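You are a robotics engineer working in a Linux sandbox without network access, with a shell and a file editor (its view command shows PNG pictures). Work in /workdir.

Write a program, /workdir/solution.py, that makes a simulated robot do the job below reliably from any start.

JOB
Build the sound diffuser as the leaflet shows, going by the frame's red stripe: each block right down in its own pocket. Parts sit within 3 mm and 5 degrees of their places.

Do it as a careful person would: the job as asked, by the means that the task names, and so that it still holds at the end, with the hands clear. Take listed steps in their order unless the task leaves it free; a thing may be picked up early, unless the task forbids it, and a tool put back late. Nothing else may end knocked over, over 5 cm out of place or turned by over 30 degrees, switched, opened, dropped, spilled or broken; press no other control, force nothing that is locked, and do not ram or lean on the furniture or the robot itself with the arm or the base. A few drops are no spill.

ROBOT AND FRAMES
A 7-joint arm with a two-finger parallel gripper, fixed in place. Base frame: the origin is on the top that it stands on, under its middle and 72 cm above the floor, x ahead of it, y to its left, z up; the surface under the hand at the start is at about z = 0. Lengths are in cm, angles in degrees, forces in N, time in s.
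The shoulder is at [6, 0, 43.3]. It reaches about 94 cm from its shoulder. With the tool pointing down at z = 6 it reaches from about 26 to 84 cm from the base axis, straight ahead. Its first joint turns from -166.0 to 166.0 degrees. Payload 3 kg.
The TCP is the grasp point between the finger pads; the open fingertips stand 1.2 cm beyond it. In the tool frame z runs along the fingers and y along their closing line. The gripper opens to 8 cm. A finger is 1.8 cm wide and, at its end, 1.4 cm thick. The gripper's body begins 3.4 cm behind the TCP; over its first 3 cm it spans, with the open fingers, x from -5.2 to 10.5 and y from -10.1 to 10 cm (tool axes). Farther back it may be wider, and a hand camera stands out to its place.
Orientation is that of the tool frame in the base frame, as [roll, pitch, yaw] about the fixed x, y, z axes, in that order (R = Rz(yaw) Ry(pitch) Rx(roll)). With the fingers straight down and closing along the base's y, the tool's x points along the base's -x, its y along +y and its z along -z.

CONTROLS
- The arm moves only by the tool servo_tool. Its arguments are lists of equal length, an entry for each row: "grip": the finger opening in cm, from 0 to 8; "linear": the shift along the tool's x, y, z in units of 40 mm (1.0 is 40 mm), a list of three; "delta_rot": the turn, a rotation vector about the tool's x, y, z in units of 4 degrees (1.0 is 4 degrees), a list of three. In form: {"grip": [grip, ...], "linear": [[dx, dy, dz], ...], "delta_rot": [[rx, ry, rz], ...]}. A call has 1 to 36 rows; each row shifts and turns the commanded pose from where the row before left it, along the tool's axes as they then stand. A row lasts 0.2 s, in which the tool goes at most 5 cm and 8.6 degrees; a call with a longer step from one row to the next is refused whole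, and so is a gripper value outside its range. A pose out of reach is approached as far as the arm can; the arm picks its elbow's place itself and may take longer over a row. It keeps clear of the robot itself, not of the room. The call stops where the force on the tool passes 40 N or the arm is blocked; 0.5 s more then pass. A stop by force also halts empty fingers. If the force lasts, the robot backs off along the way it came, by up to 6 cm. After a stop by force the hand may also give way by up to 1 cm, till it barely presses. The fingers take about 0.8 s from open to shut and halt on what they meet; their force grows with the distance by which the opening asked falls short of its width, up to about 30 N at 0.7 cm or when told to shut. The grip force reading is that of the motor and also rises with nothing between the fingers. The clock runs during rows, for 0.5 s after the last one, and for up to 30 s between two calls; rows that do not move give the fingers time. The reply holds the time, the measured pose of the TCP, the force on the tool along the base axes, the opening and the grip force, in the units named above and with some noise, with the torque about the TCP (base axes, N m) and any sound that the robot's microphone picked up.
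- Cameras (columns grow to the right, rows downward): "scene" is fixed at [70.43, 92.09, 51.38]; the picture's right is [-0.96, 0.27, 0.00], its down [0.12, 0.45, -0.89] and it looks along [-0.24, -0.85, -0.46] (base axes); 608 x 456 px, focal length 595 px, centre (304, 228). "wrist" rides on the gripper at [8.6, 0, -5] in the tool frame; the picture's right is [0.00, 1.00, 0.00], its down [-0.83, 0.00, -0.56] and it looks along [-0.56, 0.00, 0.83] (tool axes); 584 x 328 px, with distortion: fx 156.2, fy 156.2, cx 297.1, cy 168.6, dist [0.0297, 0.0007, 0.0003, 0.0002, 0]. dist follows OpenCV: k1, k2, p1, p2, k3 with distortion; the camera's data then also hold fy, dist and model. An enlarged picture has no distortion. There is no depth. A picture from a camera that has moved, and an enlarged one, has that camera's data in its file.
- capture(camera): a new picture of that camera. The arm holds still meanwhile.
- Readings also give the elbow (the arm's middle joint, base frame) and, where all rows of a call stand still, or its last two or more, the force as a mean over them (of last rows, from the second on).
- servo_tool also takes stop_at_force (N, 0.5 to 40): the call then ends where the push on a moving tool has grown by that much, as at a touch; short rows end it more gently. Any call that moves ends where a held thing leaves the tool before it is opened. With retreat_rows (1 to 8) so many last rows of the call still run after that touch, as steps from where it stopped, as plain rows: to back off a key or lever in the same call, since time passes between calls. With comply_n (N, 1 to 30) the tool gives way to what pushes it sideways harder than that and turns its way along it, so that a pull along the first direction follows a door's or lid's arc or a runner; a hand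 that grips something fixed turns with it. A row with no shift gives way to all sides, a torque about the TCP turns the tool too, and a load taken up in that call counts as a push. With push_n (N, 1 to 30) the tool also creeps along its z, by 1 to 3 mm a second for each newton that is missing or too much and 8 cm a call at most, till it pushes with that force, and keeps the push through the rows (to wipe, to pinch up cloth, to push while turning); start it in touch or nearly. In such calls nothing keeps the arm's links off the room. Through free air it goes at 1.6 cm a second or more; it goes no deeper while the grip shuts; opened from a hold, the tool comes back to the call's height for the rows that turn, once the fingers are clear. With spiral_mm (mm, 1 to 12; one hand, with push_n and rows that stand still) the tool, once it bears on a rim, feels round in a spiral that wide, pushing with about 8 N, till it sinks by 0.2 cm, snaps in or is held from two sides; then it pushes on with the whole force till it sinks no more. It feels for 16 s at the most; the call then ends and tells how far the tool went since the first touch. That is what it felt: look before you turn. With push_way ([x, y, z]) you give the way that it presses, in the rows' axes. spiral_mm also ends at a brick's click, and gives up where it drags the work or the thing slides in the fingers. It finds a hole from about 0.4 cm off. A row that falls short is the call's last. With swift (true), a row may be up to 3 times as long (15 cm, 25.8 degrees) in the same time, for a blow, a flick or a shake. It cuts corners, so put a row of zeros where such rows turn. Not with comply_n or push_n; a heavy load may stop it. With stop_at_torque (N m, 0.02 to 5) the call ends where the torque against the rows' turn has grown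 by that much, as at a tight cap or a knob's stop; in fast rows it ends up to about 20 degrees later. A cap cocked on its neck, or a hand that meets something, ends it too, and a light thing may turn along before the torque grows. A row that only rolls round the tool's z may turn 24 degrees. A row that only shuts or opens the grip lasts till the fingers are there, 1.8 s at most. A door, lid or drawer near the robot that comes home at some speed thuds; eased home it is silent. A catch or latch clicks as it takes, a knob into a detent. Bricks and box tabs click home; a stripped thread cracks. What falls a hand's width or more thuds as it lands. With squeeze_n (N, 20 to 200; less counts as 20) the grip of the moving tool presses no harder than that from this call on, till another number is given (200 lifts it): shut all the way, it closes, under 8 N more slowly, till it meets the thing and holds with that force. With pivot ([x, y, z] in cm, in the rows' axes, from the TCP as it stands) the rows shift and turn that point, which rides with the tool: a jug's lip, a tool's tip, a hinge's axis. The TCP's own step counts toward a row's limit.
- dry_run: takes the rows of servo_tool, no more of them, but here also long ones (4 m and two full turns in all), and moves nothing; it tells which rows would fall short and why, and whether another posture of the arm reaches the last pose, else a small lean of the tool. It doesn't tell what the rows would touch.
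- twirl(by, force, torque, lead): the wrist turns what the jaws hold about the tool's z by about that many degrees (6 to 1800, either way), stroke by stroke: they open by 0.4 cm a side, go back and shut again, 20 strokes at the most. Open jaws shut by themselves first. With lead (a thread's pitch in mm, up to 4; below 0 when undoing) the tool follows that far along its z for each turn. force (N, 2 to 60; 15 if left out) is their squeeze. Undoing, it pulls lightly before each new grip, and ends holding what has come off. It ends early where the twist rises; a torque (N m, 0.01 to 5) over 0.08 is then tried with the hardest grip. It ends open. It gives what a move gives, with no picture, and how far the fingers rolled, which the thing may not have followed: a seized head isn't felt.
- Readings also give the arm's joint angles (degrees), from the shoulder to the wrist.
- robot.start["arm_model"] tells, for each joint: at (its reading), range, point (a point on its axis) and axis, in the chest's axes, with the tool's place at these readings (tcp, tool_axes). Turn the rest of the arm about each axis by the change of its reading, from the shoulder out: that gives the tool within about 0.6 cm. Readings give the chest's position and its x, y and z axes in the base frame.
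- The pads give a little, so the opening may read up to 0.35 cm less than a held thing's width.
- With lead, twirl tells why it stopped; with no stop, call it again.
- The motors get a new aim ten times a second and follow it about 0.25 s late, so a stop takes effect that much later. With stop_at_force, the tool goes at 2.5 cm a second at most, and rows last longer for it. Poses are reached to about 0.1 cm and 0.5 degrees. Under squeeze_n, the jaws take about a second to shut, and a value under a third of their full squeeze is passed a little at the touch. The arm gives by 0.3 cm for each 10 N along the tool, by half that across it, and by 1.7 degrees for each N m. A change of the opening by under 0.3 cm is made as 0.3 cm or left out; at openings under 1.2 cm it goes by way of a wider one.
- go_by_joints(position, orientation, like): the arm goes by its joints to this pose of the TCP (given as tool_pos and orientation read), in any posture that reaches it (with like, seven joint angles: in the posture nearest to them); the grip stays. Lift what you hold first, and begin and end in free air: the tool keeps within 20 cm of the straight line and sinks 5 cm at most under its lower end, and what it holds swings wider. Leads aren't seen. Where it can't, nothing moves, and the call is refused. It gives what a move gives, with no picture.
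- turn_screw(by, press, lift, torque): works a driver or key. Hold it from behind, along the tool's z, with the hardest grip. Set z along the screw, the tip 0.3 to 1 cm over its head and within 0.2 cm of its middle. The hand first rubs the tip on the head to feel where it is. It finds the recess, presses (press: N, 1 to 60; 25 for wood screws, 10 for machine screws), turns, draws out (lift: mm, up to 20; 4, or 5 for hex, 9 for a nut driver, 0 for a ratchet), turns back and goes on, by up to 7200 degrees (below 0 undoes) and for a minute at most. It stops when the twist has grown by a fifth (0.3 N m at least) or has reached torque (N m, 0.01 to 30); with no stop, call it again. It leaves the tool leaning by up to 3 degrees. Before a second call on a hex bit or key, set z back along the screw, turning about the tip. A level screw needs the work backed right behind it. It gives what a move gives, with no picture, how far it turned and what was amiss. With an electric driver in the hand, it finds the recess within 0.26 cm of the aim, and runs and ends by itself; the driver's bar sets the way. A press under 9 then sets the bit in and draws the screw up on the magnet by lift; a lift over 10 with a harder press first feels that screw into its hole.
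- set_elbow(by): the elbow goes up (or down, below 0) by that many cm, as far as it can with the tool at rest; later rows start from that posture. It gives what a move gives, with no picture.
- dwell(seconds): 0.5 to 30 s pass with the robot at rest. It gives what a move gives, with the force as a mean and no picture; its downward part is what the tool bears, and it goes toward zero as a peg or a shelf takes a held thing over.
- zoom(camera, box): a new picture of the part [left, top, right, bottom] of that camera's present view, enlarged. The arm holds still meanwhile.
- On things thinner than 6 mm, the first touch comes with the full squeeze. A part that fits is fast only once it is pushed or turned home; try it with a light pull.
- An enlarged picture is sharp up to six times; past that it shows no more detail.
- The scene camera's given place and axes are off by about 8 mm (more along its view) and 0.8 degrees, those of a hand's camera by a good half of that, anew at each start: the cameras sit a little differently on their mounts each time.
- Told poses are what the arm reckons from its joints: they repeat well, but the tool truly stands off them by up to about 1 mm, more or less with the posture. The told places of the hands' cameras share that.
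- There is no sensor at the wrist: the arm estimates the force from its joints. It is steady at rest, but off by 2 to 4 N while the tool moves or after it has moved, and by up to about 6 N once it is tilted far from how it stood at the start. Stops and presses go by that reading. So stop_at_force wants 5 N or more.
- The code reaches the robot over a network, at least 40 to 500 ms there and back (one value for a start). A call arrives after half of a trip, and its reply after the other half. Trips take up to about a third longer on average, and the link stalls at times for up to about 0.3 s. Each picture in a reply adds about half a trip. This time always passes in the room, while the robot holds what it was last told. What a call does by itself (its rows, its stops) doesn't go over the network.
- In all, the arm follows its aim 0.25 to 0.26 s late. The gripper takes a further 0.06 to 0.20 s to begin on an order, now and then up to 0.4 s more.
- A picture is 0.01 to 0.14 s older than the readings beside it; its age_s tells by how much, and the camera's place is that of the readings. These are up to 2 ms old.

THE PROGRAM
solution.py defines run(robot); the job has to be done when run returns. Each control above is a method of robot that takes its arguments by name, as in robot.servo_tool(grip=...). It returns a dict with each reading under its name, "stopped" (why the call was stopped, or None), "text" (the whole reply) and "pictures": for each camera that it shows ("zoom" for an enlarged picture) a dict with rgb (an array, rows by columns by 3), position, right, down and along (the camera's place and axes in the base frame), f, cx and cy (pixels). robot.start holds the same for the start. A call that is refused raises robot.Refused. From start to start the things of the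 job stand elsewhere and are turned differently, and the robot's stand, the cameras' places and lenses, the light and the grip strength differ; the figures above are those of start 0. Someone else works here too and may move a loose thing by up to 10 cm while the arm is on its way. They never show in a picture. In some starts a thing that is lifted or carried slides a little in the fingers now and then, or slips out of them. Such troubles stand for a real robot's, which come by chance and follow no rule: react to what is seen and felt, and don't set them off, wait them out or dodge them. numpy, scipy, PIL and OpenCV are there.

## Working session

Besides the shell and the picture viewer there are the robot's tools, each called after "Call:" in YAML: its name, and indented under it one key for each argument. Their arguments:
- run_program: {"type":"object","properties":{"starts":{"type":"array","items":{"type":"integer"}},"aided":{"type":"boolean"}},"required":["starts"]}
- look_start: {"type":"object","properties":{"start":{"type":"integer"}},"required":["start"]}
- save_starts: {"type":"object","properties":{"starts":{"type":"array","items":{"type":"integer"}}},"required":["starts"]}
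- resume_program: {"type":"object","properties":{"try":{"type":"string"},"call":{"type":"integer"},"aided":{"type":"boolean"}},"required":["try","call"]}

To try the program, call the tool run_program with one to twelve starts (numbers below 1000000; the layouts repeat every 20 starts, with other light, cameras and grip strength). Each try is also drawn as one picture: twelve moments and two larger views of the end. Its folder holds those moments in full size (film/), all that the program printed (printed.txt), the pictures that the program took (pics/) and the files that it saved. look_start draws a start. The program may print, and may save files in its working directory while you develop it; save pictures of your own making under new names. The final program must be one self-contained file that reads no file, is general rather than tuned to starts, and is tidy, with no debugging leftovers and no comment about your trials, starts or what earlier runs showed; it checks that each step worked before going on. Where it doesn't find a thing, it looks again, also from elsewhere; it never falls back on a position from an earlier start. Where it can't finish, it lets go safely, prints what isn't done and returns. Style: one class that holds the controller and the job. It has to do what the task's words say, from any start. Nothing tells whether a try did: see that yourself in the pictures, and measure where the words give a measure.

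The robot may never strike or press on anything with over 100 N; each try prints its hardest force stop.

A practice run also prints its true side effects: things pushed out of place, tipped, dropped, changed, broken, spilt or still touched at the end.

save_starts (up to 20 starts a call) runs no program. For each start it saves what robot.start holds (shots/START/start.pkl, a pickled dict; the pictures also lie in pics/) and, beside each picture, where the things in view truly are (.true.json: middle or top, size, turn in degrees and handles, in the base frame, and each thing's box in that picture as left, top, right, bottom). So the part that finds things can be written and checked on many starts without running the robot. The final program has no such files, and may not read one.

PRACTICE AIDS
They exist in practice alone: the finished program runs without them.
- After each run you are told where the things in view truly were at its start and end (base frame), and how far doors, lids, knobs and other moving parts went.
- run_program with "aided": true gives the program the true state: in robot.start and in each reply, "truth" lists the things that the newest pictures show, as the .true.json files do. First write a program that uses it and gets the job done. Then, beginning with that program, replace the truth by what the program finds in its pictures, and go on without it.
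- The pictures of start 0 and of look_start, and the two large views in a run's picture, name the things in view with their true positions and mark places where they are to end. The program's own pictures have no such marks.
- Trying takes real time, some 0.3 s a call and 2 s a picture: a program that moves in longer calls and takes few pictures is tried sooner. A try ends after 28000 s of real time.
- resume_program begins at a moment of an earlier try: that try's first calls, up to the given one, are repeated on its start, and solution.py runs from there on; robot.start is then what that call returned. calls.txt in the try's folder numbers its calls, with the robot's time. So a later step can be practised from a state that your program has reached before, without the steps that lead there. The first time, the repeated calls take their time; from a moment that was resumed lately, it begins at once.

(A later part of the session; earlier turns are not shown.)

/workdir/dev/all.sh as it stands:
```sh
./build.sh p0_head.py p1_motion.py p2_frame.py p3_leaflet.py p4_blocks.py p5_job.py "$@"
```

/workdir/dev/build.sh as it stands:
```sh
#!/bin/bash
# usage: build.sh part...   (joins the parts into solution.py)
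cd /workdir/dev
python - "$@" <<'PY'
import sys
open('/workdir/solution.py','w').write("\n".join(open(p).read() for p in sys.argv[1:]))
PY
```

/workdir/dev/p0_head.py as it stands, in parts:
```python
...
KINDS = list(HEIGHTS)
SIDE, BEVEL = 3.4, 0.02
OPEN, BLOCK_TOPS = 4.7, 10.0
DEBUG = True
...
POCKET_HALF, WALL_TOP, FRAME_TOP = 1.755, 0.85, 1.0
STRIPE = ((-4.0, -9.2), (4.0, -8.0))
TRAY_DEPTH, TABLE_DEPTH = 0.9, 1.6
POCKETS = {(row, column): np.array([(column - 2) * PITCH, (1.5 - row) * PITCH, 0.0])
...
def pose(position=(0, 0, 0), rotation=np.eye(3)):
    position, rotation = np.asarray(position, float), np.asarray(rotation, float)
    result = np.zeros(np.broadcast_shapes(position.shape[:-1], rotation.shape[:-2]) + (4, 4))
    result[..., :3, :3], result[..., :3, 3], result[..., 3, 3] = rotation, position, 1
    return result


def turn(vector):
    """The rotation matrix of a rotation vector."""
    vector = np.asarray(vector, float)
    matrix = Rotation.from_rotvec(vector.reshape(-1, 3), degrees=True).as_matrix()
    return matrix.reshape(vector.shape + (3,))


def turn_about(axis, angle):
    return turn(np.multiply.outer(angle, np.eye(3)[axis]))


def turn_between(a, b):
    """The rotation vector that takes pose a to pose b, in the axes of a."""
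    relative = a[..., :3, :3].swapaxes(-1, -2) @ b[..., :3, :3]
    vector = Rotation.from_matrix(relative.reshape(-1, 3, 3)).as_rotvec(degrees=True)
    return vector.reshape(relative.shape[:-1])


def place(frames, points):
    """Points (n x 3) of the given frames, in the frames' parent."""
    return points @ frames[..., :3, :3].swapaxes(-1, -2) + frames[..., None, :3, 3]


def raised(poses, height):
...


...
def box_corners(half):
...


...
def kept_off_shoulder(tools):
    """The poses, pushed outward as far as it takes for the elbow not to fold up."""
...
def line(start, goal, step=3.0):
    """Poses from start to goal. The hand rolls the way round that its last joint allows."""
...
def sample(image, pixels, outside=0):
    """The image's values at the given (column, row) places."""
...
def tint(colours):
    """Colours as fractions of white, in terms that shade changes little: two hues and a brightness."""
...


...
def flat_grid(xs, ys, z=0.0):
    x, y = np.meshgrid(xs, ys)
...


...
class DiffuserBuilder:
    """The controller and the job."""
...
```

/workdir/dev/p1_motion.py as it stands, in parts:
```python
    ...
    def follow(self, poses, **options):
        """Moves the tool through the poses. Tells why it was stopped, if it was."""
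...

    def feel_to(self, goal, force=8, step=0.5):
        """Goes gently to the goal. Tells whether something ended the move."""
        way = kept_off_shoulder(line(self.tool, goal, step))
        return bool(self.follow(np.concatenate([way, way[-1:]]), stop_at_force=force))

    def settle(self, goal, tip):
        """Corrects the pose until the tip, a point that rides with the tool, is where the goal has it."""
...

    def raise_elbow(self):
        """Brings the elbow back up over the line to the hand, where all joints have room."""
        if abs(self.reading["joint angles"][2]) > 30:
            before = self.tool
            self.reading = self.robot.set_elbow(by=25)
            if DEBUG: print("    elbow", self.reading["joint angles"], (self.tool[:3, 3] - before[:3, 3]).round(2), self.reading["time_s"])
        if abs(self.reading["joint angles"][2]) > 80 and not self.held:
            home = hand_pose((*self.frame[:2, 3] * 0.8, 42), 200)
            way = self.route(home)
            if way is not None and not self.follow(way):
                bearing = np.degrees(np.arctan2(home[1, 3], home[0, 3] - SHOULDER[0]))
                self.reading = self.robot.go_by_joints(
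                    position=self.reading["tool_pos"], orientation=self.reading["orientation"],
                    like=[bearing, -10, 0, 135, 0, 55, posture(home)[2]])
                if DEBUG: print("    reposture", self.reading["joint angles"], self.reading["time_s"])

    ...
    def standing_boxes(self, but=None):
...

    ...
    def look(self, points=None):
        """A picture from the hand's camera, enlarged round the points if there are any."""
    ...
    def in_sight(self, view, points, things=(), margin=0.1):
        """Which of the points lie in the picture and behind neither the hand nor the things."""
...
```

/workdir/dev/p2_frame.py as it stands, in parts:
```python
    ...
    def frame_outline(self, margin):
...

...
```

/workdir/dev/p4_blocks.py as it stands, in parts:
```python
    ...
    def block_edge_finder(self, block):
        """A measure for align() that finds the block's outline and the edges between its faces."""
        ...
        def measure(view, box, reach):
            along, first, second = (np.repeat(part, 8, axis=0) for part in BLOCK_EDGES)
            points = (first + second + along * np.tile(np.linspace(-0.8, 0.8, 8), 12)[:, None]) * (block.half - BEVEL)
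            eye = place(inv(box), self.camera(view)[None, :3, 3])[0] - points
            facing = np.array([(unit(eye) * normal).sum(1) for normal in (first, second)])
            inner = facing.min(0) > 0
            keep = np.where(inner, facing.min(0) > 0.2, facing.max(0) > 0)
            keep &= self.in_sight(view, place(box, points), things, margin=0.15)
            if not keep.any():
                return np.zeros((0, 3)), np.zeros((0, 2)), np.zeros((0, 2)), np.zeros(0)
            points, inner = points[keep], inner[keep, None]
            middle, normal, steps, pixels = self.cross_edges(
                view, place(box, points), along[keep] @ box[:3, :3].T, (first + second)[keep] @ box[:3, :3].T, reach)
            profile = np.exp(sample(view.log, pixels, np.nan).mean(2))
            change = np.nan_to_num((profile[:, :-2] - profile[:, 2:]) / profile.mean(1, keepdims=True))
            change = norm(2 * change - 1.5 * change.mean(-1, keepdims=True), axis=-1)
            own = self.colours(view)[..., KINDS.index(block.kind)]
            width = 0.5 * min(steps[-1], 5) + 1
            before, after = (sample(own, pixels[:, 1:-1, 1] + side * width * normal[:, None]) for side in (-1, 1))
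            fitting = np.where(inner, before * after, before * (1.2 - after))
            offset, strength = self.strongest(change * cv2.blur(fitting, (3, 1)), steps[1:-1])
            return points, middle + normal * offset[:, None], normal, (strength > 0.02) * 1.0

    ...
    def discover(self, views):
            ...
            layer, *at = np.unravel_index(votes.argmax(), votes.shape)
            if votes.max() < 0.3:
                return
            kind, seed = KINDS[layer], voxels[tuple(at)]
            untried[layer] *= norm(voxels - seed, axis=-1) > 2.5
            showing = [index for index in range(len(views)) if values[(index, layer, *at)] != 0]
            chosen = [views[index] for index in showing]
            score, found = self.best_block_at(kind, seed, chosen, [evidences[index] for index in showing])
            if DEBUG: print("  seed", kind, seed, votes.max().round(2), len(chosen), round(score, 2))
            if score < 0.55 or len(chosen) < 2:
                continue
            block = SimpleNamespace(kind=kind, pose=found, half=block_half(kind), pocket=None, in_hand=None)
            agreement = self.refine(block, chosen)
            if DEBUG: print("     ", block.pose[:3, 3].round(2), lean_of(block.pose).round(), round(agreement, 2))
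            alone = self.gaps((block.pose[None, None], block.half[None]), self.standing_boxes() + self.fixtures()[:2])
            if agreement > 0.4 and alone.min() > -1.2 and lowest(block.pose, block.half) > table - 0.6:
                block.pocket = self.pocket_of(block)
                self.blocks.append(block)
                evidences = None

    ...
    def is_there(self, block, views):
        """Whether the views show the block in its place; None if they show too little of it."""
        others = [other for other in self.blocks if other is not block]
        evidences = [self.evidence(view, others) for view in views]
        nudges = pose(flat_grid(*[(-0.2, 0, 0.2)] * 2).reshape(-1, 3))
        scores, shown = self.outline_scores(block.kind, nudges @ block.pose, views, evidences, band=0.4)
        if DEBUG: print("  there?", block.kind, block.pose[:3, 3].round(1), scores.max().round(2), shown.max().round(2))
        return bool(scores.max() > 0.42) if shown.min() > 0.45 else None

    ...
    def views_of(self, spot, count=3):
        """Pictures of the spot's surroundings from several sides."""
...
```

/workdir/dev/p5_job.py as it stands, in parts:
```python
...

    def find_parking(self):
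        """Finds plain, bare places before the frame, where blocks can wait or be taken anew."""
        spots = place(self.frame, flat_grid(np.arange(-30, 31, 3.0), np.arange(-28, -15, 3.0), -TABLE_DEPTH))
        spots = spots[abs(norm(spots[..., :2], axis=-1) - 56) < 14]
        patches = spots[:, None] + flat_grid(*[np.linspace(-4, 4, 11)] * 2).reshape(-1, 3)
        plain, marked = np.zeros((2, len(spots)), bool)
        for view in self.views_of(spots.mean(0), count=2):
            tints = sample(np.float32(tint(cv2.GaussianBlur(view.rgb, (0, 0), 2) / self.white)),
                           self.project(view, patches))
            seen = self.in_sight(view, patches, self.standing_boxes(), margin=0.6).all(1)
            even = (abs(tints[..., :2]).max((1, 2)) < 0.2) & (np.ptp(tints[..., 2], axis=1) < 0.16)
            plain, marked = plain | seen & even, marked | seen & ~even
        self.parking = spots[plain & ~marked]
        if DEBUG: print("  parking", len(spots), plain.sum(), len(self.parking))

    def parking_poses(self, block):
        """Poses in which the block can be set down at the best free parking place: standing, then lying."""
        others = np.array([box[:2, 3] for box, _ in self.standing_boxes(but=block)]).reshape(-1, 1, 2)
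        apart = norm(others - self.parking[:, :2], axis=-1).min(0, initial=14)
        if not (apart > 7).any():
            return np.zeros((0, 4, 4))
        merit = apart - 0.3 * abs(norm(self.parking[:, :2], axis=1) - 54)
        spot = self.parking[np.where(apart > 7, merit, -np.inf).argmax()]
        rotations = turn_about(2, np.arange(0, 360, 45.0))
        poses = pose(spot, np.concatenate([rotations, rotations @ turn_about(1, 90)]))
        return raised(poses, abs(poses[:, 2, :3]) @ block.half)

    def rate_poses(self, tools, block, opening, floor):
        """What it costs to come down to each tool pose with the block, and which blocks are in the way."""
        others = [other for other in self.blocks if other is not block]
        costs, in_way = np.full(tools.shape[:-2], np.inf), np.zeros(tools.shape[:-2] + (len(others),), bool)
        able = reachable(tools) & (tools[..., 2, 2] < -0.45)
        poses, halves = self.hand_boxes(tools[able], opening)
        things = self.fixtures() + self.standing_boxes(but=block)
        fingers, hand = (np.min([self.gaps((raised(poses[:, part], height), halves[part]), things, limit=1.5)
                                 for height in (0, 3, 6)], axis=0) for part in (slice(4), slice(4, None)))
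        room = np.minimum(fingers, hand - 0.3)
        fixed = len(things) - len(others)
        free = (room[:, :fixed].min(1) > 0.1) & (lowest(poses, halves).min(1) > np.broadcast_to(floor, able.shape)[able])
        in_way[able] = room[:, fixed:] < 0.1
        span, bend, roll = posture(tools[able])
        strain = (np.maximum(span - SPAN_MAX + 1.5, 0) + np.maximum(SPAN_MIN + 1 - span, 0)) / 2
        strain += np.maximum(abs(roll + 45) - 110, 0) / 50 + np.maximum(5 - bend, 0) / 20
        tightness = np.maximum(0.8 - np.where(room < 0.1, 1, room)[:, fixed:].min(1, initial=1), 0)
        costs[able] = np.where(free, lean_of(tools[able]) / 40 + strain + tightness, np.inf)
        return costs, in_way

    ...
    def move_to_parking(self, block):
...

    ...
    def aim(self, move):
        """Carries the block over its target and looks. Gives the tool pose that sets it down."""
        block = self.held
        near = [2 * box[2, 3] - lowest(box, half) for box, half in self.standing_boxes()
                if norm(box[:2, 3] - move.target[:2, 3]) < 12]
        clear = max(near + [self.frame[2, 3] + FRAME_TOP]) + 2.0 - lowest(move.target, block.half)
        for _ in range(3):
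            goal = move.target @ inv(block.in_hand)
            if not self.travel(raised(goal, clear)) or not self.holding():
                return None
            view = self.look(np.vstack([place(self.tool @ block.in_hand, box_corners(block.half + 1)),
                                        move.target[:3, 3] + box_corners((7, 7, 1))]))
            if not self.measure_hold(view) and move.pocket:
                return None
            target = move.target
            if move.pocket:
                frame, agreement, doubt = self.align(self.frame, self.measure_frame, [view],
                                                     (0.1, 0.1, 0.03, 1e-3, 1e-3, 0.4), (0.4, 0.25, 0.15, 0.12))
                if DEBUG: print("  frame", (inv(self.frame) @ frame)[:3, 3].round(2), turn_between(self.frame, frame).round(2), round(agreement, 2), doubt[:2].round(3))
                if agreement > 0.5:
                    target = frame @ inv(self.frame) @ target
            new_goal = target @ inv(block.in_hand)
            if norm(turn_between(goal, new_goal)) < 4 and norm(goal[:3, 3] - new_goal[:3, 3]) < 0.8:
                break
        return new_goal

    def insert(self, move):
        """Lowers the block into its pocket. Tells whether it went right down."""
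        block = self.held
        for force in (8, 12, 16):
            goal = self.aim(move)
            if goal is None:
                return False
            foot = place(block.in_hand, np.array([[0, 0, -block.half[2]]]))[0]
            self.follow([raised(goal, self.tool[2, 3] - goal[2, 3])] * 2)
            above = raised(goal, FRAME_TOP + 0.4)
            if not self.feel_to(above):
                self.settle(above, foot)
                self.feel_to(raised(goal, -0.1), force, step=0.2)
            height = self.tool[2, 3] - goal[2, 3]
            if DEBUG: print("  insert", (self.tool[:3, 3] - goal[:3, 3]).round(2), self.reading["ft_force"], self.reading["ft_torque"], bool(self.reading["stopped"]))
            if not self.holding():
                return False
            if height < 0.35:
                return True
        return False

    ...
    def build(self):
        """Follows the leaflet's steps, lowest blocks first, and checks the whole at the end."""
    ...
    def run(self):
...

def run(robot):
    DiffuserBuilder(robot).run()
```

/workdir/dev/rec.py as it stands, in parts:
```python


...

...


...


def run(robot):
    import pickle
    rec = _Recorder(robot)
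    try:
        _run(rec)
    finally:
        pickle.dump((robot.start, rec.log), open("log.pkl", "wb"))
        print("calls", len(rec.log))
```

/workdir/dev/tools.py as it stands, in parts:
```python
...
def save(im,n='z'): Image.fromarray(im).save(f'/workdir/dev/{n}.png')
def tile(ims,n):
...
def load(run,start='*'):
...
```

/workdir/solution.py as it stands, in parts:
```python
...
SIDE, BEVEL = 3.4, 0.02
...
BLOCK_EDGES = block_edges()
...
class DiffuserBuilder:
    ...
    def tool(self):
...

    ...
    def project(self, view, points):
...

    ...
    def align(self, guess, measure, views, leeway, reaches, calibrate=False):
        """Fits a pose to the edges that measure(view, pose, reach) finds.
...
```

Call:
run_program:
  starts: [3]

```text
start 3: the program ran to its end; ended at 473 s after 198 calls; force stops 0; side effects: none; picture: runs/008_start3/film.png
truly, at the start (base frame, cm): teal diffuser block middle [79.3, 22.5, 4.5], turned -140.0 degrees; cream diffuser block middle [44.3, -3.0, 2.5], turned -133.0 degrees; brown diffuser block middle [69.7, 32.1, 5.5], turned -137.0 degrees; orange diffuser block middle [79.3, 32.1, 3.5], turned -130.0 degrees; teal diffuser block middle [69.7, 41.7, 4.5], turned -134.0 degrees; orange diffuser block middle [34.6, -3.0, 3.5], turned -138.0 degrees; brown diffuser block middle [39.6, -10.9, 5.5], turned 94.0 degrees; teal diffuser block middle [44.3, 6.6, 4.5], turned -135.0 degrees; cream diffuser block middle [34.6, 6.6, 2.5], turned -139.0 degrees; brown diffuser block middle [74.5, 46.5, 5.5], turned -132.0 degrees; cream diffuser block middle [74.5, 36.9, 2.5], turned -136.0 degrees; teal diffuser block middle [49.1, 1.8, 4.5], turned -140.0 degrees; cream diffuser block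 middle [39.5, 11.5, 2.5], turned -133.0 degrees; orange diffuser block middle [29.8, 1.8, 3.5], turned -137.0 degrees; cream diffuser block middle [74.5, 27.3, 2.5], turned -130.0 degrees; orange diffuser block middle [64.9, 36.9, 3.5], turned -134.0 degrees
truly, at the end (base frame, cm): teal diffuser block middle [30.8, 28.6, 3.3], turned -90.0 degrees; cream diffuser block middle [58.3, 29.2, 3.4], turned -136.0 degrees; brown diffuser block middle [49.8, 39.3, 4.3], turned -135.0 degrees; orange diffuser block middle [79.3, 32.1, 3.5], turned -130.0 degrees; teal diffuser block middle [47.8, 49.8, 3.3], turned -135.0 degrees; orange diffuser block middle [34.6, -3.0, 3.5], turned -138.0 degrees; brown diffuser block middle [45.5, -10.0, 2.9], turned 95.0 degrees; teal diffuser block middle [44.3, 6.6, 4.5], turned -135.0 degrees; cream diffuser block middle [52.6, 17.9, 3.4], turned -135.0 degrees; brown diffuser block middle [74.5, 46.5, 5.5], turned -132.0 degrees; cream diffuser block middle [74.5, 36.9, 2.5], turned -136.0 degrees; teal diffuser block middle [49.1, 1.8, 4.5], turned -140.0 degrees; cream diffuser block middle [64.0, 17.9, 3.4], turned -135.0 degrees; orange diffuser block middle [29.8, 1.8, 3.5], turned -137.0 degrees; cream diffuser block middle [58.3, 23.6, 3.4], turned -136.0 degrees; orange diffuser block middle [64.9, 36.9, 3.5], turned -134.0 degrees
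here? cream [58.4 23.7  3.2] 0.7 1.12
  there? cream [64.  18.1  3.3] 0.73 1.12
  seed teal [49.          2.          6.20387238] 0.86 3 0.96
      [49.13  1.89  4.53] 0.0 0.93
  seed teal [44.          6.          4.20387238] 0.86 3 0.95
      [44.35  6.69  4.52] 0.0 0.91
  seed brown [ 43.         -10.           1.20387238] 0.84 3 0.9
      [ 45.51 -10.04   2.85] 90.0 0.88
  seed orange [35.         -3.          4.20387238] 0.81 3 0.82
      [34.68 -2.89  3.55] 0.0 0.81
  seed orange [30.          2.          4.20387238] 0.79 3 0.85
      [29.87  1.91  3.52] 0.0 0.82
  there? cream [58.4 29.4  3.2] 0.67 1.12
  there? cream [58.4 23.7  3.2] 0.62 1.12
  there? cream [64.  18.1  3.3] 0.84 2.06
  seed teal [84.         37.          4.20387238] 0.86 3 0.95
      [84.16 36.96  4.45] 0.0 0.97
  seed brown [74.         47.          6.20387238] 0.83 3 0.86
      [74.58 46.58  5.47] 0.0 0.88
  seed orange [65.         37.          2.20387238] 0.8 3 0.88
      [64.94 37.02  3.48] 0.0 0.84
  seed brown [80.         42.          7.20387238] 0.78 3 0.92
      [79.36 41.8   5.47] 0.0 0.98
  seed cream [74.         37.          3.20387238] 0.7 3 0.85
      [74.53 36.99  2.45] 0.0 0.82
  seed orange [79.         33.          3.20387238] 0.49 3 0.77
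      [79.38 32.18  3.49] 0.0 0.72
  seed brown [50.         39.          1.20387238] 0.39 1 0.76
  seed brown [52.         38.          3.20387238] 0.36 1 0.77
  seed brown [55.         37.          5.20387238] 0.31 1 0.77
    elbow [23.5, 20.4, 23.9, 124.4, -13.4, 37.4, -123.3] [0.02 0.01 0.02] 464.1
  there? cream [52.7 18.1  3.2] 0.67 1.12
  there? cream [58.4 29.4  3.2] 0.67 1.69
  seed teal [31.         29.          1.20387238] 0.86 3 0.96
      [30.84 28.64  3.29] 0.0 0.98
  seed orange [37.         39.          3.20387238] 0.85 3 0.92
      [37.17 39.19  2.26] 0.0 0.78
  seed brown [50.         39.          1.20387238] 0.83 4 0.91
      [49.85 39.27  4.36] 0.0 0.89
  seed teal [47.         51.          2.20387238] 0.8 2 0.95
      [47.83 49.85  3.26] 0.0 0.96
Not finished: no cream block can be found or reached. Not in place: teal in row 1, column 1; brown in row 1, column 3; orange in row 1, column 4; teal in row 1, column 5; orange in row 2, column 1; brown in row 2, column 2; teal in row 2, column 4; cream in row 2, column 5; brown in row 3, column 1; teal in row 3, column 3; orange in row 3, column 5; orange in row 4, column 2; brown in row 4, column 3; orange in row 4, column 4; teal in row 4, column 5.
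calls 198
```

```bash
cd /workdir/runs/008_start3; grep -v -e "there?" -e "  seed" -e "^      \[" printed.txt | head -120
```

```text
frame [57.15 18.69  2.65] 0.93
calibrated [56.941 19.508  2.104] -135.09 0.92 6 [ 0.21 -0.31  0.02] [0.62 0.46 0.37]
white [222.84082 213.66406 209.34082]
    elbow [-25.5, 1.2, 33.1, 150.8, -1.6, 28.1, -111.0] [0. 0. 0.] 53.0
    elbow [-15.5, -20.1, 40.4, 170.4, 28.1, 28.0, -32.0] [-0.01 -0.02 -0.01] 65.5
    elbow [18.2, 50.6, 17.1, 71.8, -15.1, 60.0, -22.8] [-0.02  0.05 -0.02] 72.8
    elbow [26.0, 25.5, 21.3, 120.9, -15.3, 36.2, -122.1] [-0.07 -0.01  0.  ] 94.1
  parking 50 36 22
97.1 move cream [39.5 11.5  2.5] to (2, 1) lean [10. 10.] cost 2.7
  refined [-0.04 -0.01 -0.01] 0.88 []
  down False [-0.03  0.09 -0.19] [-0.  -0.4  0.2]
  !! 43 servo_tool stopped in row 8: the held thing left the tool; the commanded pose is now the measured one [] [40.27, 12.21, 15.0] [10.4, 12.4, 1.7, 157.5, -60.7, 9.5, -64.9]
130.5 move cream [39.4 11.5  2.5] to (0, 1) lean [10. 10.] cost 2.8
  refined [-0.02  0.05 -0.01] 1.0 []
  down False [-0.1   0.04 -0.07] [-0.4 -0.3  0.3]
  in hand [ 0.    0.01 -0.02] [ 0.   0.4 -0.1] [1.   0.88 0.76]
  frame [-0.01 -0.02  0.01] [ 0.   -0.   -0.02] 0.93 [0.016 0.019]
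    settle [[-0.042  0.023  0.042]] [-0.21  0.02 -0.45]
    settle [[-0.053  0.012 -0.068]] [-0.3   0.02  0.04]
    settle [[0.036 0.004 0.062]] [ 0.19 -0.18  0.14]
    settle [[ 0.026  0.014 -0.058]] [ 0.19 -0.18  0.14]
  insert [-0.02 -0.02 -0.05] [-1.0, 0.0, 2.6] [0.15, 0.02, 0.13] False
  left [-0.04  0.   -0.13] 0.77 (0, 1)
168.8 move orange [39.5  1.9  3.5] to [37.2 39.3  2.8] lean [-0.  0.] cost 6.0
  refined [-0.03  0.02  0.  ] 0.88 []
  down False [0.03 0.06 0.05] [-0.1 -0.2 -0.2]
  in hand [-0.15 -0.01  0.02] [-0.2 -0.3 -0. ] [1.   0.6  0.82]
  park True [ 0.01  0.02 -0.49] [-0.1, 0.1, 1.2]
  left [-0.06 -0.25 -0.1 ] 0.62 None
199.9 move cream [34.6  6.7  2.5] to (2, 3) lean [10. 10.] cost 2.0
  refined [ 0.04 -0.   -0.  ] 0.89 []
  down False [-0.07 -0.01  0.02] [ 0. -0. -0.]
  in hand [-0.11  0.02 -0.03] [-0.1  0.1 -0.1] [0.76 0.74 0.68]
  frame [0.01 0.01 0.02] [ 0.    0.   -0.02] 0.94 [0.014 0.016]
    settle [[-0.042 -0.049 -0.025]] [ 0.28  0.32 -0.11]
    settle [[-0.028 -0.03  -0.013]] [ 0.11 -0.17  0.28]
    settle [[-0.012  0.041 -0.014]] [-0.28  0.02 -0.31]
    settle [[ 0.112 -0.02  -0.043]] [ 0.11 -0.17  0.28]
  insert [ 0.04  0.08 -0.07] [0.8, 0.3, 1.8] [0.0, 0.02, -0.02] False
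  left [ 0.   -0.   -0.16] 0.79 (2, 3)
235.6 move brown [ 39.6 -10.8   5.6] to [49.9 39.3  4.8] lean [0. 0.] cost 5.5
  refined [-0.06 -0.   -0.01] 0.95 []
  down False [ 0.02 -0.02  0.03] [ 0.1 -0.1  0.3]
  !! 103 servo_tool stopped in row 5: the held thing left the tool; the commanded pose is now the measured one [] [39.52, -10.84, 16.96] [-12.2, 5.7, -5.2, 163.9, 1.5, 10.3, -22.9]
264.3 move cream [44.3 -2.9  2.4] to (3, 0) lean [-10. -10.] cost 2.9
  refined [ 0.02  0.09 -0.01] 0.79 []
  down False [-0.    0.01 -0.  ] [-0.1 -0.3  0.1]
  in hand [-0.12 -0.04  0.06] [ 0.   0.1 -0.1] [0.69 0.24 0.52]
  frame [0.02 0.02 0.01] [ 0.    0.   -0.03] 0.92 [0.022 0.024]
    settle [[-0.051  0.004 -0.035]] [-0.14  0.04  0.27]
    settle [[-0.023  0.023 -0.015]] [ 0.25 -0.06 -0.33]
    settle [[ 0.059 -0.046 -0.035]] [-0.14  0.04  0.27]
    settle [[0.008 0.025 0.085]] [-0.23  0.04 -0.23]
  insert [ 0.02  0.02 -0.  ] [0.4, 1.2, 1.7] [-0.14, 0.22, 0.09] True
  left [ 0.03 -0.05 -0.18] 0.64 (3, 0)
303.8 move brown [69.7 32.2  5.5] to [49.9 39.3  4.8] lean [-0.  0.] cost 5.0
  refined [ 0.04 -0.01 -0.  ] 0.98 []
  down False [-0.04  0.02 -0.07] [-0.2 -0.   0.2]
  in hand [0.03 0.   0.05] [-0.   0.4  0. ] [0.81 0.6  0.79]
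  park True [-0.09  0.06 -0.45] [2.1, 0.5, 1.8]
  left [-0.12 -0.04 -0.26] 0.84 None
328.7 move teal [79.3 22.5  4.5] to [30.8 28.7  3.8] lean [-0.  0.] cost 5.5
  refined [0.03 0.06 0.  ] 0.93 []
  down False [ 0.04 -0.04 -0.04] [-0.   0.1  0.1]
  in hand [-0.07 -0.01  0.02] [-0.3 -0.3 -0.1] [1.   0.6  0.82]
  park True [ 0.05  0.08 -0.53] [-0.5, -0.6, 0.0]
  left [ 0.01 -0.22 -0.23] 0.86 None
358.0 move cream [74.5 27.4  2.5] to (2, 1) lean [-0. -0.] cost 0.8
  refined [ 0.06  0.   -0.01] 0.93 []
  down False [ 0.02 -0.01 -0.02] [ 0.   0.1 -0.2]
  in hand [-0.03  0.    0.01] [0.1 1.  0. ] [0.6  0.48 0.52]
  frame [0.1  0.04 0.04] [0.   0.   0.03] 0.91 [0.017 0.013]
    settle [[-0.037  0.    -0.004]] [-0.04  0.37 -0.39]
    settle [[-0.009  0.022  0.006]] [ 0.25 -0.33  0.11]
  insert [ 0.04  0.03 -0.02] [0.2, 1.8, 2.7] [-0.13, -0.06, 0.06] True
  left [ 0.05 -0.06 -0.18] 0.73 (2, 1)
389.4 move teal [69.7 41.8  4.5] to [47.8 49.9  3.8] lean [0. 0.] cost 5.2
  refined [ 0.    0.02 -0.01] 1.0 []
  down False [ 0.01 -0.08  0.1 ] [-0.2  0.  -0.1]
  in hand [-0.    0.    0.07] [-0.   0.5  0.1] [0.83 0.58 0.8 ]
  park True [ 0.04  0.02 -0.47] [0.7, -0.6, 1.7]
  left [-0.06 -0.13 -0.18] 0.66 None
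    elbow [15.4, -16.8, -8.4, 171.2, -5.2, 25.6, 12.0] [ 0.01  0.   -0.01] 426.4
    elbow [23.5, 20.4, 23.9, 124.4, -13.4, 37.4, -123.3] [0.02 0.01 0.02] 464.1
Not finished: no cream block can be found or reached. Not in place: teal in row 1, column 1; brown in row 1, column 3; orange in row 1, column 4; teal in row 1, column 5; orange in row 2, column 1; brown in row 2, column 2; teal in row 2, column 4; cream in row 2, column 5; brown in row 3, column 1; teal in row 3, column 3; orange in row 3, column 5; orange in row 4, column 2; brown in row 4, column 3; orange in row 4, column 4; teal in row 4, column 5.
calls 198
```

```bash
cd /workdir/dev; cat >> common.py <<'EOF'
class Replay:
    "plays a logged run back to the program; raises Stop at the given call"
    class Refused(Exception): pass
    class Stop(Exception): pass
    def __init__(s,run,start,stop=10**9): s.start,s.log=tools.load(run,start); s.i=0; s.stop=min(stop,len(s.log))
    def __getattr__(s,name):
        def call(**kw):
            if s.i>=s.stop: raise s.Stop
            n,k,r=s.log[s.i]; s.i+=1
            if n!=name: print('diverged at',s.i,n,name); raise s.Stop
            if isinstance(r,str): raise s.Refused(r)
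            return r
        return call
def replay(run,start,stop=10**9,module=None):
    import solution
    m=module or solution; m.DEBUG=False
    r=Replay(run,start,stop); j=m.DiffuserBuilder(r)
    try: j.build()
    except (r.Stop,m.Unfinished) as e: print('ended',r.i,repr(e))
    m.DEBUG=True
    return j,r
EOF
python - <<'EOF'
from common import *
st,log=tools.load(8,3)
def P(r): return pose(r['tool_pos'],Rotation.from_euler('xyz',r['orientation'],degrees=True).as_matrix())
C=P(st)
for i,(n,kw,r) in enumerate(log[:125]):
    if n=='servo_tool':
        for l,d in zip(kw['linear'],kw['delta_rot']): C=C@pose(np.array(l)*4,turn(np.array(d)*4))
        M=P(r)
        if i>55: print(i,len(kw['grip']),kw.get('stop_at_force'),(M[:3,3]-C[:3,3]).round(2),turn_between(C,M).round(2),r['ft_force'],r['width'],r['gripper_force'],(r['stopped'] or '')[:90])
        if r['stopped']: C=M
    elif n!='zoom': C=P(r)
EOF
```

```text
56 23 None [-0.06  0.14 -0.03] [0.27 0.14 0.07] [0.6, 0.3, -0.8] 3.34 26.2 
58 2 None [-0.05  0.14 -0.02] [0.45 0.07 0.21] [0.7, 0.5, -0.7] 3.34 25.9 
59 5 8 [-0.07  0.18  0.02] [ 0.25  0.09 -0.25] [-1.1, 0.3, 0.8] 3.34 26.1 
60 2 10 [-0.11  0.21 -0.05] [-0.05  0.11 -0.21] [0.0, 0.8, 0.5] 3.34 25.8 
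61 2 10 [-0.08  0.2   0.02] [ 0.13 -0.07 -0.07] [-0.6, 1.1, 0.0] 3.34 25.9 
62 2 10 [-0.05  0.2  -0.04] [ 0.32 -0.25  0.07] [-0.3, 0.9, 0.1] 3.34 25.4 
63 2 10 [-0.02  0.22  0.  ] [ 0.02 -0.23  0.11] [0.1, 0.8, -1.4] 3.34 26.1 
64 9 8 [-0.04  0.21  0.05] [ 0.2  -0.4  -0.25] [-1.0, 0.0, 2.6] 3.34 25.6 
65 1 None [-0.04  0.21 -0.05] [ 0.3   0.1  -0.25] [0.6, 0.0, -0.1] 4.14 0.1 
66 5 None [-0.1   0.19  0.  ] [ 0.3   0.1  -0.25] [1.6, 0.6, -1.8] 4.14 0.0 
68 19 None [-0.04  0.14 -0.08] [ 0.11 -0.14 -0.02] [-0.2, 0.0, 1.5] 4.74 0.1 
70 1 None [-0.06  0.22 -0.09] [ 0.11 -0.04  0.13] [-0.4, -0.1, 1.5] 4.74 0.1 
71 17 8 [-0.01  0.27 -0.04] [ 0.01 -0.24 -0.11] [-1.2, -0.8, 2.4] 4.74 0.0 
72 1 None [-0.01  0.27 -0.04] [ 0.11 -0.24 -0.11] [-1.2, -0.8, 2.3] 3.36 26.3 
73 27 None [-0.08  0.29  0.12] [ 0.34 -0.11 -0.12] [-0.7, -0.2, 1.1] 3.36 26.4 
75 3 None [-0.06  0.31  0.13] [-0.05 -0.41 -0.07] [1.1, 1.0, 1.0] 3.36 25.3 
76 17 6 [-0.04  0.35  0.63] [-0.04 -0.41 -0.02] [-0.1, 0.1, 1.2] 3.36 26.2 stopped in row 16: the force on the tool changed by as much as was asked; the commanded po
77 1 None [0. 0. 0.] [0. 0. 0.] [0.0, 0.1, 0.7] 4.06 0.1 
78 6 None [ 0.   -0.05 -0.04] [-0.  0.  0.] [0.1, 0.1, -1.6] 4.06 0.0 
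80 17 None [ 0.02 -0.05  0.16] [-0. -0.  0.] [1.5, -0.1, 0.3] 4.66 0.0 
82 1 None [-0.03 -0.    0.1 ] [-0.02 -0.    0.09] [0.9, 0.7, 0.8] 4.66 0.0 
83 20 8 [-0.1  -0.01  0.13] [-0.01 -0.    0.07] [-0.2, -0.3, -0.1] 4.66 0.0 
84 1 None [-0.1  -0.01  0.14] [-0.01 -0.    0.07] [-0.2, -0.3, 0.3] 3.34 26.2 
85 22 None [-0.12  0.03  0.01] [ 0.25 -0.1   0.28] [0.7, 0.1, 2.1] 3.34 25.7 
87 2 None [-0.05 -0.01  0.03] [-0.03 -0.17 -0.03] [0.2, 0.7, 0.0] 3.34 26.1 
88 7 8 [-0.09 -0.03  0.01] [ 0.25  0.15 -0.15] [0.6, -0.4, -0.5] 3.34 25.7 
89 2 10 [-0.13 -0.06 -0.  ] [ 0.37 -0.03  0.14] [0.6, -0.6, 0.1] 3.34 25.6 
90 2 10 [-0.13 -0.03 -0.02] [ 0.09  0.   -0.17] [0.0, -0.5, 0.0] 3.34 26.3 
91 2 10 [-0.03 -0.05 -0.06] [ 0.2  -0.17  0.11] [-1.2, -0.6, 0.3] 3.34 25.7 
92 2 10 [-0.1 -0.1  0. ] [ 0.18  0.05 -0.  ] [0.6, -0.7, -1.6] 3.34 26.1 
93 9 8 [-0.06 -0.03  0.03] [ 0.17  0.27 -0.11] [0.8, 0.3, 1.8] 3.34 25.9 
94 1 None [-0.06 -0.03  0.03] [ 0.17  0.27 -0.11] [0.6, 0.3, 1.6] 4.14 0.1 
95 5 None [-0.14 -0.04 -0.04] [ 0.15  0.07 -0.02] [0.4, 0.5, -1.4] 4.14 0.0 
97 17 None [-0.11  0.    0.11] [ 0.16  0.26 -0.21] [1.0, 1.6, 0.6] 4.74 0.1 
99 1 None [-0.13 -0.03  0.09] [-0.04 -0.14 -0.28] [0.2, 0.9, 1.6] 4.74 0.1 
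100 11 8 [-0.1  -0.04  0.12] [ 0.06 -0.24  0.05] [0.2, -0.9, 0.5] 4.74 0.0 
101 1 None [-0.1  -0.04  0.13] [ 0.06 -0.24  0.05] [0.3, -0.7, 0.6] 3.38 26.6 
102 32 None [-10.49 -50.15   4.57] [ 0.46 -0.   40.95] [0.7, 0.2, 0.1] 0.0 19.6 stopped in row 5: the held thing left the tool; the commanded pose is now the measured one
103 1 None [ 0.01 -0.02 -0.03] [-0.1 -0.   0. ] [0.7, 0.5, 0.2] 4.11 0.2 
104 1 None [ 0.01 -0.02 -0.03] [-0.1  0.   0. ] [0.5, 0.4, 0.4] 4.11 0.1 
105 12 None [-0.03  0.01 -0.  ] [ 0.   -0.09  0.2 ] [1.1, 2.4, 1.3] 4.11 0.1 
107 14 None [0.03 0.02 0.  ] [-0.09  0.02  0.11] [-0.3, 0.2, 0.0] 4.11 0.1 
109 14 None [-0.01 -0.01  0.04] [-0.21  0.14 -0.07] [0.3, -1.7, 0.7] 4.11 0.1 
111 21 None [-0.03  0.    0.09] [ 0.12  0.04 -0.14] [-0.7, 0.0, 1.3] 4.7 0.1 
113 1 None [-0.06  0.05  0.  ] [-0.08  0.24 -0.16] [0.0, -1.1, 1.3] 4.7 0.1 
114 19 8 [-0.1   0.03  0.  ] [-0.17 -0.06 -0.08] [0.6, -0.7, 0.9] 4.7 0.0 
115 1 None [-0.11  0.03  0.  ] [-0.17 -0.06 -0.08] [0.5, -0.6, 0.9] 3.34 25.9 
116 24 None [-0.12 -0.05 -0.04] [ 0.15 -0.16  0.02] [-0.6, -1.2, 1.1] 3.34 25.4 
118 2 None [-0.06 -0.01  0.04] [-0.08 -0.12 -0.2 ] [-0.7, -0.2, -0.2] 3.34 25.7 
119 18 8 [-0.1   0.01  0.01] [-0.22 -0.07  0.06] [0.4, 0.3, 1.3] 3.34 25.8 
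120 2 10 [-0.13  0.04 -0.01] [ 0.03 -0.13 -0.26] [0.3, 0.2, 0.1] 3.34 25.4 
121 2 10 [-0.06 -0.01 -0.04] [-0.11 -0.09  0.  ] [0.4, 0.1, 0.1] 3.34 25.7 
122 2 10 [-0.05  0.01  0.04] [-0.33 -0.05 -0.23] [-1.6, -0.7, 0.1] 3.34 26.2 
123 2 10 [-0.07  0.04 -0.03] [ 0.03 -0.11  0.04] [-0.3, -1.0, -0.3] 3.34 25.8 
124 9 8 [-0.05  0.06  0.06] [-0.1  -0.17  0.4 ] [0.4, 1.2, 1.7] 3.34 25.3 stopped in row 9: the force on the tool changed by as much as was asked; the commanded pos
```

```bash
cd /workdir/dev; time python - <<'EOF'
from common import *
j,r=replay(8,3)
print(place(inv(j.frame),j.parking)[:,:2].round().tolist())
for b in j.blocks:
    if b.pocket is None and b.pose[0,3]>70:
        m=j.move_to_parking(b); print(b.kind,b.pose[:3,3].round(),len(j.parking_poses(b)),m and (m.cost,[o.pose[:2,3].round() for o in m.in_way]))
EOF
```

```text
frame [57.15 18.69  2.65] 0.93
calibrated [56.941 19.508  2.104] -135.09 0.92 6 [ 0.21 -0.31  0.02] [0.62 0.46 0.37]
white [222.84082 213.66406 209.34082]
ended 198 Unfinished('no cream block can be found or reached')
[[-15.0, -28.0], [-12.0, -28.0], [-9.0, -28.0], [-6.0, -28.0], [-3.0, -28.0], [-0.0, -28.0], [6.0, -28.0], [9.0, -28.0], [12.0, -28.0], [-15.0, -25.0], [-12.0, -25.0], [6.0, -25.0], [9.0, -25.0], [12.0, -25.0], [-15.0, -22.0], [-12.0, -22.0], [-9.0, -22.0], [-15.0, -19.0], [-12.0, -19.0], [-9.0, -19.0], [-6.0, -19.0], [-3.0, -19.0]]
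teal [84. 37.  4.] 0 None
brown [75. 47.  5.] 0 None
brown [79. 42.  5.] 0 None
cream [75. 37.  2.] 0 None
orange [79. 32.  3.] 0 None
real	0m48.172s
user	0m47.263s
sys	0m1.122s
```

```bash
cd /workdir/dev; cat >> common.py <<'EOF'
def overlay(j,v,box,half,im=None,col=(0,255,0),scale=1):
    im=np.uint8(np.clip(255*(v.rgb/255)**.6,0,255)).copy() if im is None else im
    a,f,s=BLOCK_EDGES
    for t in np.linspace(-1,1,9):
        for p in j.project(v,place(box,(f+s+t*a)*half)):
            if (p>0).all() and (p<v.size-1).all(): im[int(round(p[1])),int(round(p[0]))]=col
    return im
EOF
python - <<'EOF'
from common import *
import solution
ims=[]; cases=[]
orig=solution.DiffuserBuilder.measure_hold
def mh(self,view):
    import copy
    cases.append((view,copy.deepcopy(self.held),copy.deepcopy(self.blocks),self.mount_error.copy(),self.frame.copy(),self.white))
    r=orig(self,view); ims.append(overlay(self,view,view.tool@self.held.in_hand,self.held.half)); return r
solution.DiffuserBuilder.measure_hold=mh
j,r=replay(8,3,170)
tools.save(tools.tile(ims[:9],3)); pickle.dump(cases,open('/tmp/cases.pkl','wb'))
EOF
```

```text
frame [57.15 18.69  2.65] 0.93
calibrated [56.941 19.508  2.104] -135.09 0.92 6 [ 0.21 -0.31  0.02] [0.62 0.46 0.37]
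white [222.84082 213.66406 209.34082]
ended 170 Stop()
```

View /workdir/dev/z.png

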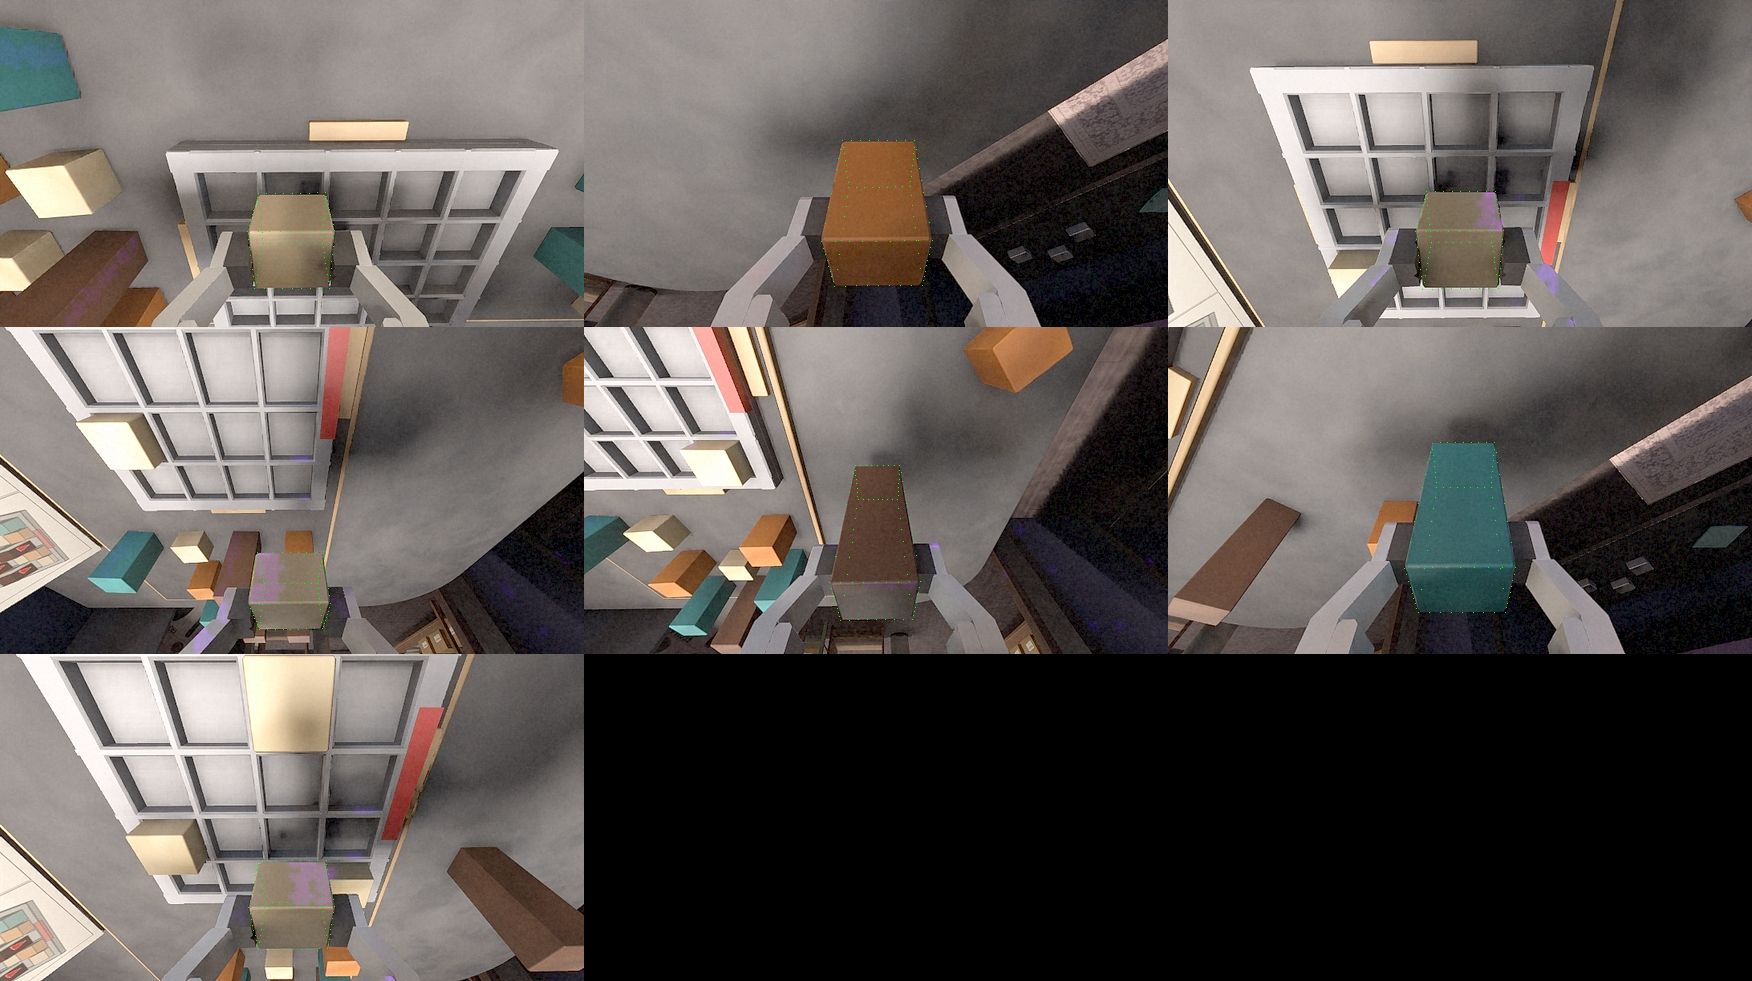

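```bash
cd /workdir/dev; python - <<'EOF'
s=open('p4_blocks.py').read()
s=s.replace("[:, None]) * (block.half - BEVEL)","[:, None]) * block.half")
s=s.replace('''            keep = np.where(inner,''','''            share = np.where(inner, 0.5, abs(facing[0]) > abs(facing[1]))[:, None]
            points -= BEVEL * (share * first + (1 - share) * second)
            keep = np.where(inner,''')
open('p4_blocks.py','w').write(s)
EOF
./all.sh; python - <<'EOF'
from common import *
import solution; solution.DEBUG=False
cases=pickle.load(open('/tmp/cases.pkl','rb')); st,_=tools.load(8,3)
j=DiffuserBuilder(SimpleNamespace(start=st))
for c in (0,.04,.08,.12,.16):
    solution.BEVEL=c; E=[]
    for view,held,blocks,j.mount_error,j.frame,j.white in cases:
        j.blocks=[b for b in blocks if b.in_hand is None or norm(b.in_hand-held.in_hand)>1e-9]; j.held=held
        ex=view.tool@held.in_hand; m=j.block_edge_finder(held)
        f,ag,_=j.align(ex,m,[view],(0.25, 0.1, 0.3, 1, 3, 1),(0.45, 0.3, 0.2, 0.12, 0.08))
        p,px,n,w=m(view,f,.1); r=((j.project(view,place(f,p))-px)*n).sum(1)[w>0]
        E.append([*(inv(ex)@f)[:3,3],turn_between(ex,f)[1],np.median(abs(r))])
    print(c,np.mean(E,0).round(3),np.std(E,0).round(3))
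EOF
```

```text
0 [-0.106 -0.002 -0.034  0.041  0.194] [0.07  0.012 0.056 0.38  0.069]
0.04 [-0.103 -0.003 -0.013  0.118  0.155] [0.061 0.013 0.034 0.441 0.058]
0.08 [-0.067 -0.002  0.02   0.155  0.161] [0.062 0.01  0.03  0.56  0.056]
0.12 [-0.011 -0.001  0.061  0.13   0.126] [0.059 0.007 0.03  0.639 0.057]
0.16 [ 0.047 -0.004  0.102  0.1    0.136] [0.056 0.008 0.035 0.692 0.049]
```

```bash
cd /workdir/dev; python - <<'EOF'
s=open('p0_head.py').read()
s=s.replace("SIDE, BEVEL = 3.4, 0.02","SIDE, BEVEL = 3.4, 0.1").replace("TRAY_DEPTH, TABLE_DEPTH = 0.9, 1.6","TRAY_DEPTH, TABLE_DEPTH = 0.9, 2.1")
open('p0_head.py','w').write(s)
s=open('p1_motion.py').read()
a=s.index("    def feel_to"); b=s.index("    def raise_elbow")
s=s[:a]+'''    def feel_to(self, *goals, force=8, step=0.5):
        """Goes gently through the goals. Tells whether something ended the move."""
        way = np.concatenate([line(start, goal, step) for start, goal in zip((self.tool, *goals), goals)])
        return bool(self.follow(kept_off_shoulder(np.concatenate([way, way[-1:]])), stop_at_force=force))

'''+s[b:]
open('p1_motion.py','w').write(s)
s=open('p5_job.py').read()
a=s.index("    def find_parking"); b=s.index("    def rate_poses")
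s=s[:a]+'''    def find_parking(self):
        """Finds plain, bare places before the frame, where blocks can wait or be taken anew."""
        spots = place(self.frame, flat_grid(np.arange(-34, 35, 2.0), np.arange(-29, -16, 2.0), -TABLE_DEPTH))
        spots = spots[abs(norm(spots[..., :2], axis=-1) - 56) < 17]
        patches = spots[:, None] + flat_grid(*[np.linspace(-4, 4, 17)] * 2).reshape(-1, 3) @ self.frame[:3, :3].T
        plain, marked = np.zeros((2, len(spots)), bool)
        for part in np.array_split(spots[np.argsort(spots @ self.frame[:3, 0])], 3):
            for view in self.views_of(part.mean(0), count=1):
                tints = np.float32(tint(cv2.GaussianBlur(view.rgb, (0, 0), 2) / self.white))
                rough = abs(tints[..., 2] - cv2.GaussianBlur(tints[..., 2], (0, 0), 6)) > 0.03
                odd = np.float32(rough | (abs(tints[..., :2]).max(-1) > 0.2))
                seen = self.in_sight(view, patches, self.standing_boxes(), margin=0.8).all(1)
                even = sample(odd, self.project(view, patches)).mean(1) < 0.01
                plain, marked = plain | seen & even, marked | seen & ~even
        self.parking = spots[plain & ~marked]
        if DEBUG: print("  parking", len(spots), plain.sum(), len(self.parking))

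    def parking_poses(self, block):
        """Poses in which the block can be set down at the best free parking place: standing, then lying."""
        others = np.array([box[:2, 3] for box, _ in self.standing_boxes(but=block)]).reshape(-1, 1, 2)
        apart = norm(others - self.parking[:, :2], axis=-1).min(0, initial=11)
        if not (apart > 6.5).any():
            return np.zeros((0, 4, 4))
        merit = apart - 0.1 * abs(norm(self.parking[:, :2], axis=1) - 56) + 0.2 * self.parking @ self.frame[:3, 1]
        spot = self.parking[np.where(apart > 6.5, merit, -np.inf).argmax()]
        rotations = self.frame[:3, :3] @ turn_about(2, np.arange(0, 360, 45.0))
        poses = pose(spot, np.concatenate([rotations, rotations @ turn_about(1, 90)]))
        return raised(poses, abs(poses[:, 2, :3]) @ block.half)

'''+s[b:]
s=s.replace('''            view = self.look(np.vstack([place(self.tool @ block.in_hand, box_corners(block.half + 1)),
                                        move.target[:3, 3] + box_corners((7, 7, 1))]))
''','''            view = self.look(place(self.tool @ block.in_hand, box_corners(block.half + 0.8)))
''')
s=s.replace('''                frame, agreement, doubt = self.align(self.frame, self.measure_frame, [view],
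''','''                frame, agreement, doubt = self.align(self.frame, self.measure_frame, [self.look(self.frame_outline(1))],
''')
s=s.replace('''            foot = place(block.in_hand, np.array([[0, 0, -block.half[2]]]))[0]
            self.follow([raised(goal, self.tool[2, 3] - goal[2, 3])] * 2)
            above = raised(goal, FRAME_TOP + 0.4)
            if not self.feel_to(above):
                self.settle(above, foot)
                self.feel_to(raised(goal, -0.1), force, step=0.2)
''','''            if not self.feel_to(raised(goal, self.tool[2, 3] - goal[2, 3] - 0.8), raised(goal, FRAME_TOP + 0.8)):
                self.feel_to(raised(goal, FRAME_TOP + 0.3), raised(goal, -0.1), force=force, step=0.2)
''')
open('p5_job.py','w').write(s)
s=open('p4_blocks.py').read()
s=s.replace('''        if DEBUG: print("  there?"''','''        if DEBUG and scores.max() < 0.55: print("  there?"''')
s=s.replace('''if DEBUG: print("  seed"''','''if DEBUG and score < 0.7: print("  seed"''')
s=s.replace('''if DEBUG: print("     ", block.pose''','''if DEBUG and (self.parking is not None or agreement < 0.6): print("  found", kind, round(score, 2), block.pose''')
open('p4_blocks.py','w').write(s)
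s=open('rec.py').read()
s=s.replace("def run(robot):\n    import pickle","def run(robot):\n    import pickle, sys\n    keep, sys.stdout = sys.stdout, open('debug.txt', 'w')")
s=s.replace('''        print("calls", len(rec.log))''','''        sys.stdout.close()
        sys.stdout = keep
        lines = open("debug.txt").read().splitlines()
        print(sum(" move " in l for l in lines), "moves,", sum("left the tool" in l for l in lines), "slips,", sum("  insert" in l for l in lines), "inserts;", lines[-1][:300])''')
open('rec.py','w').write(s)
EOF
./all.sh rec.py
```

```text
(no output)
```

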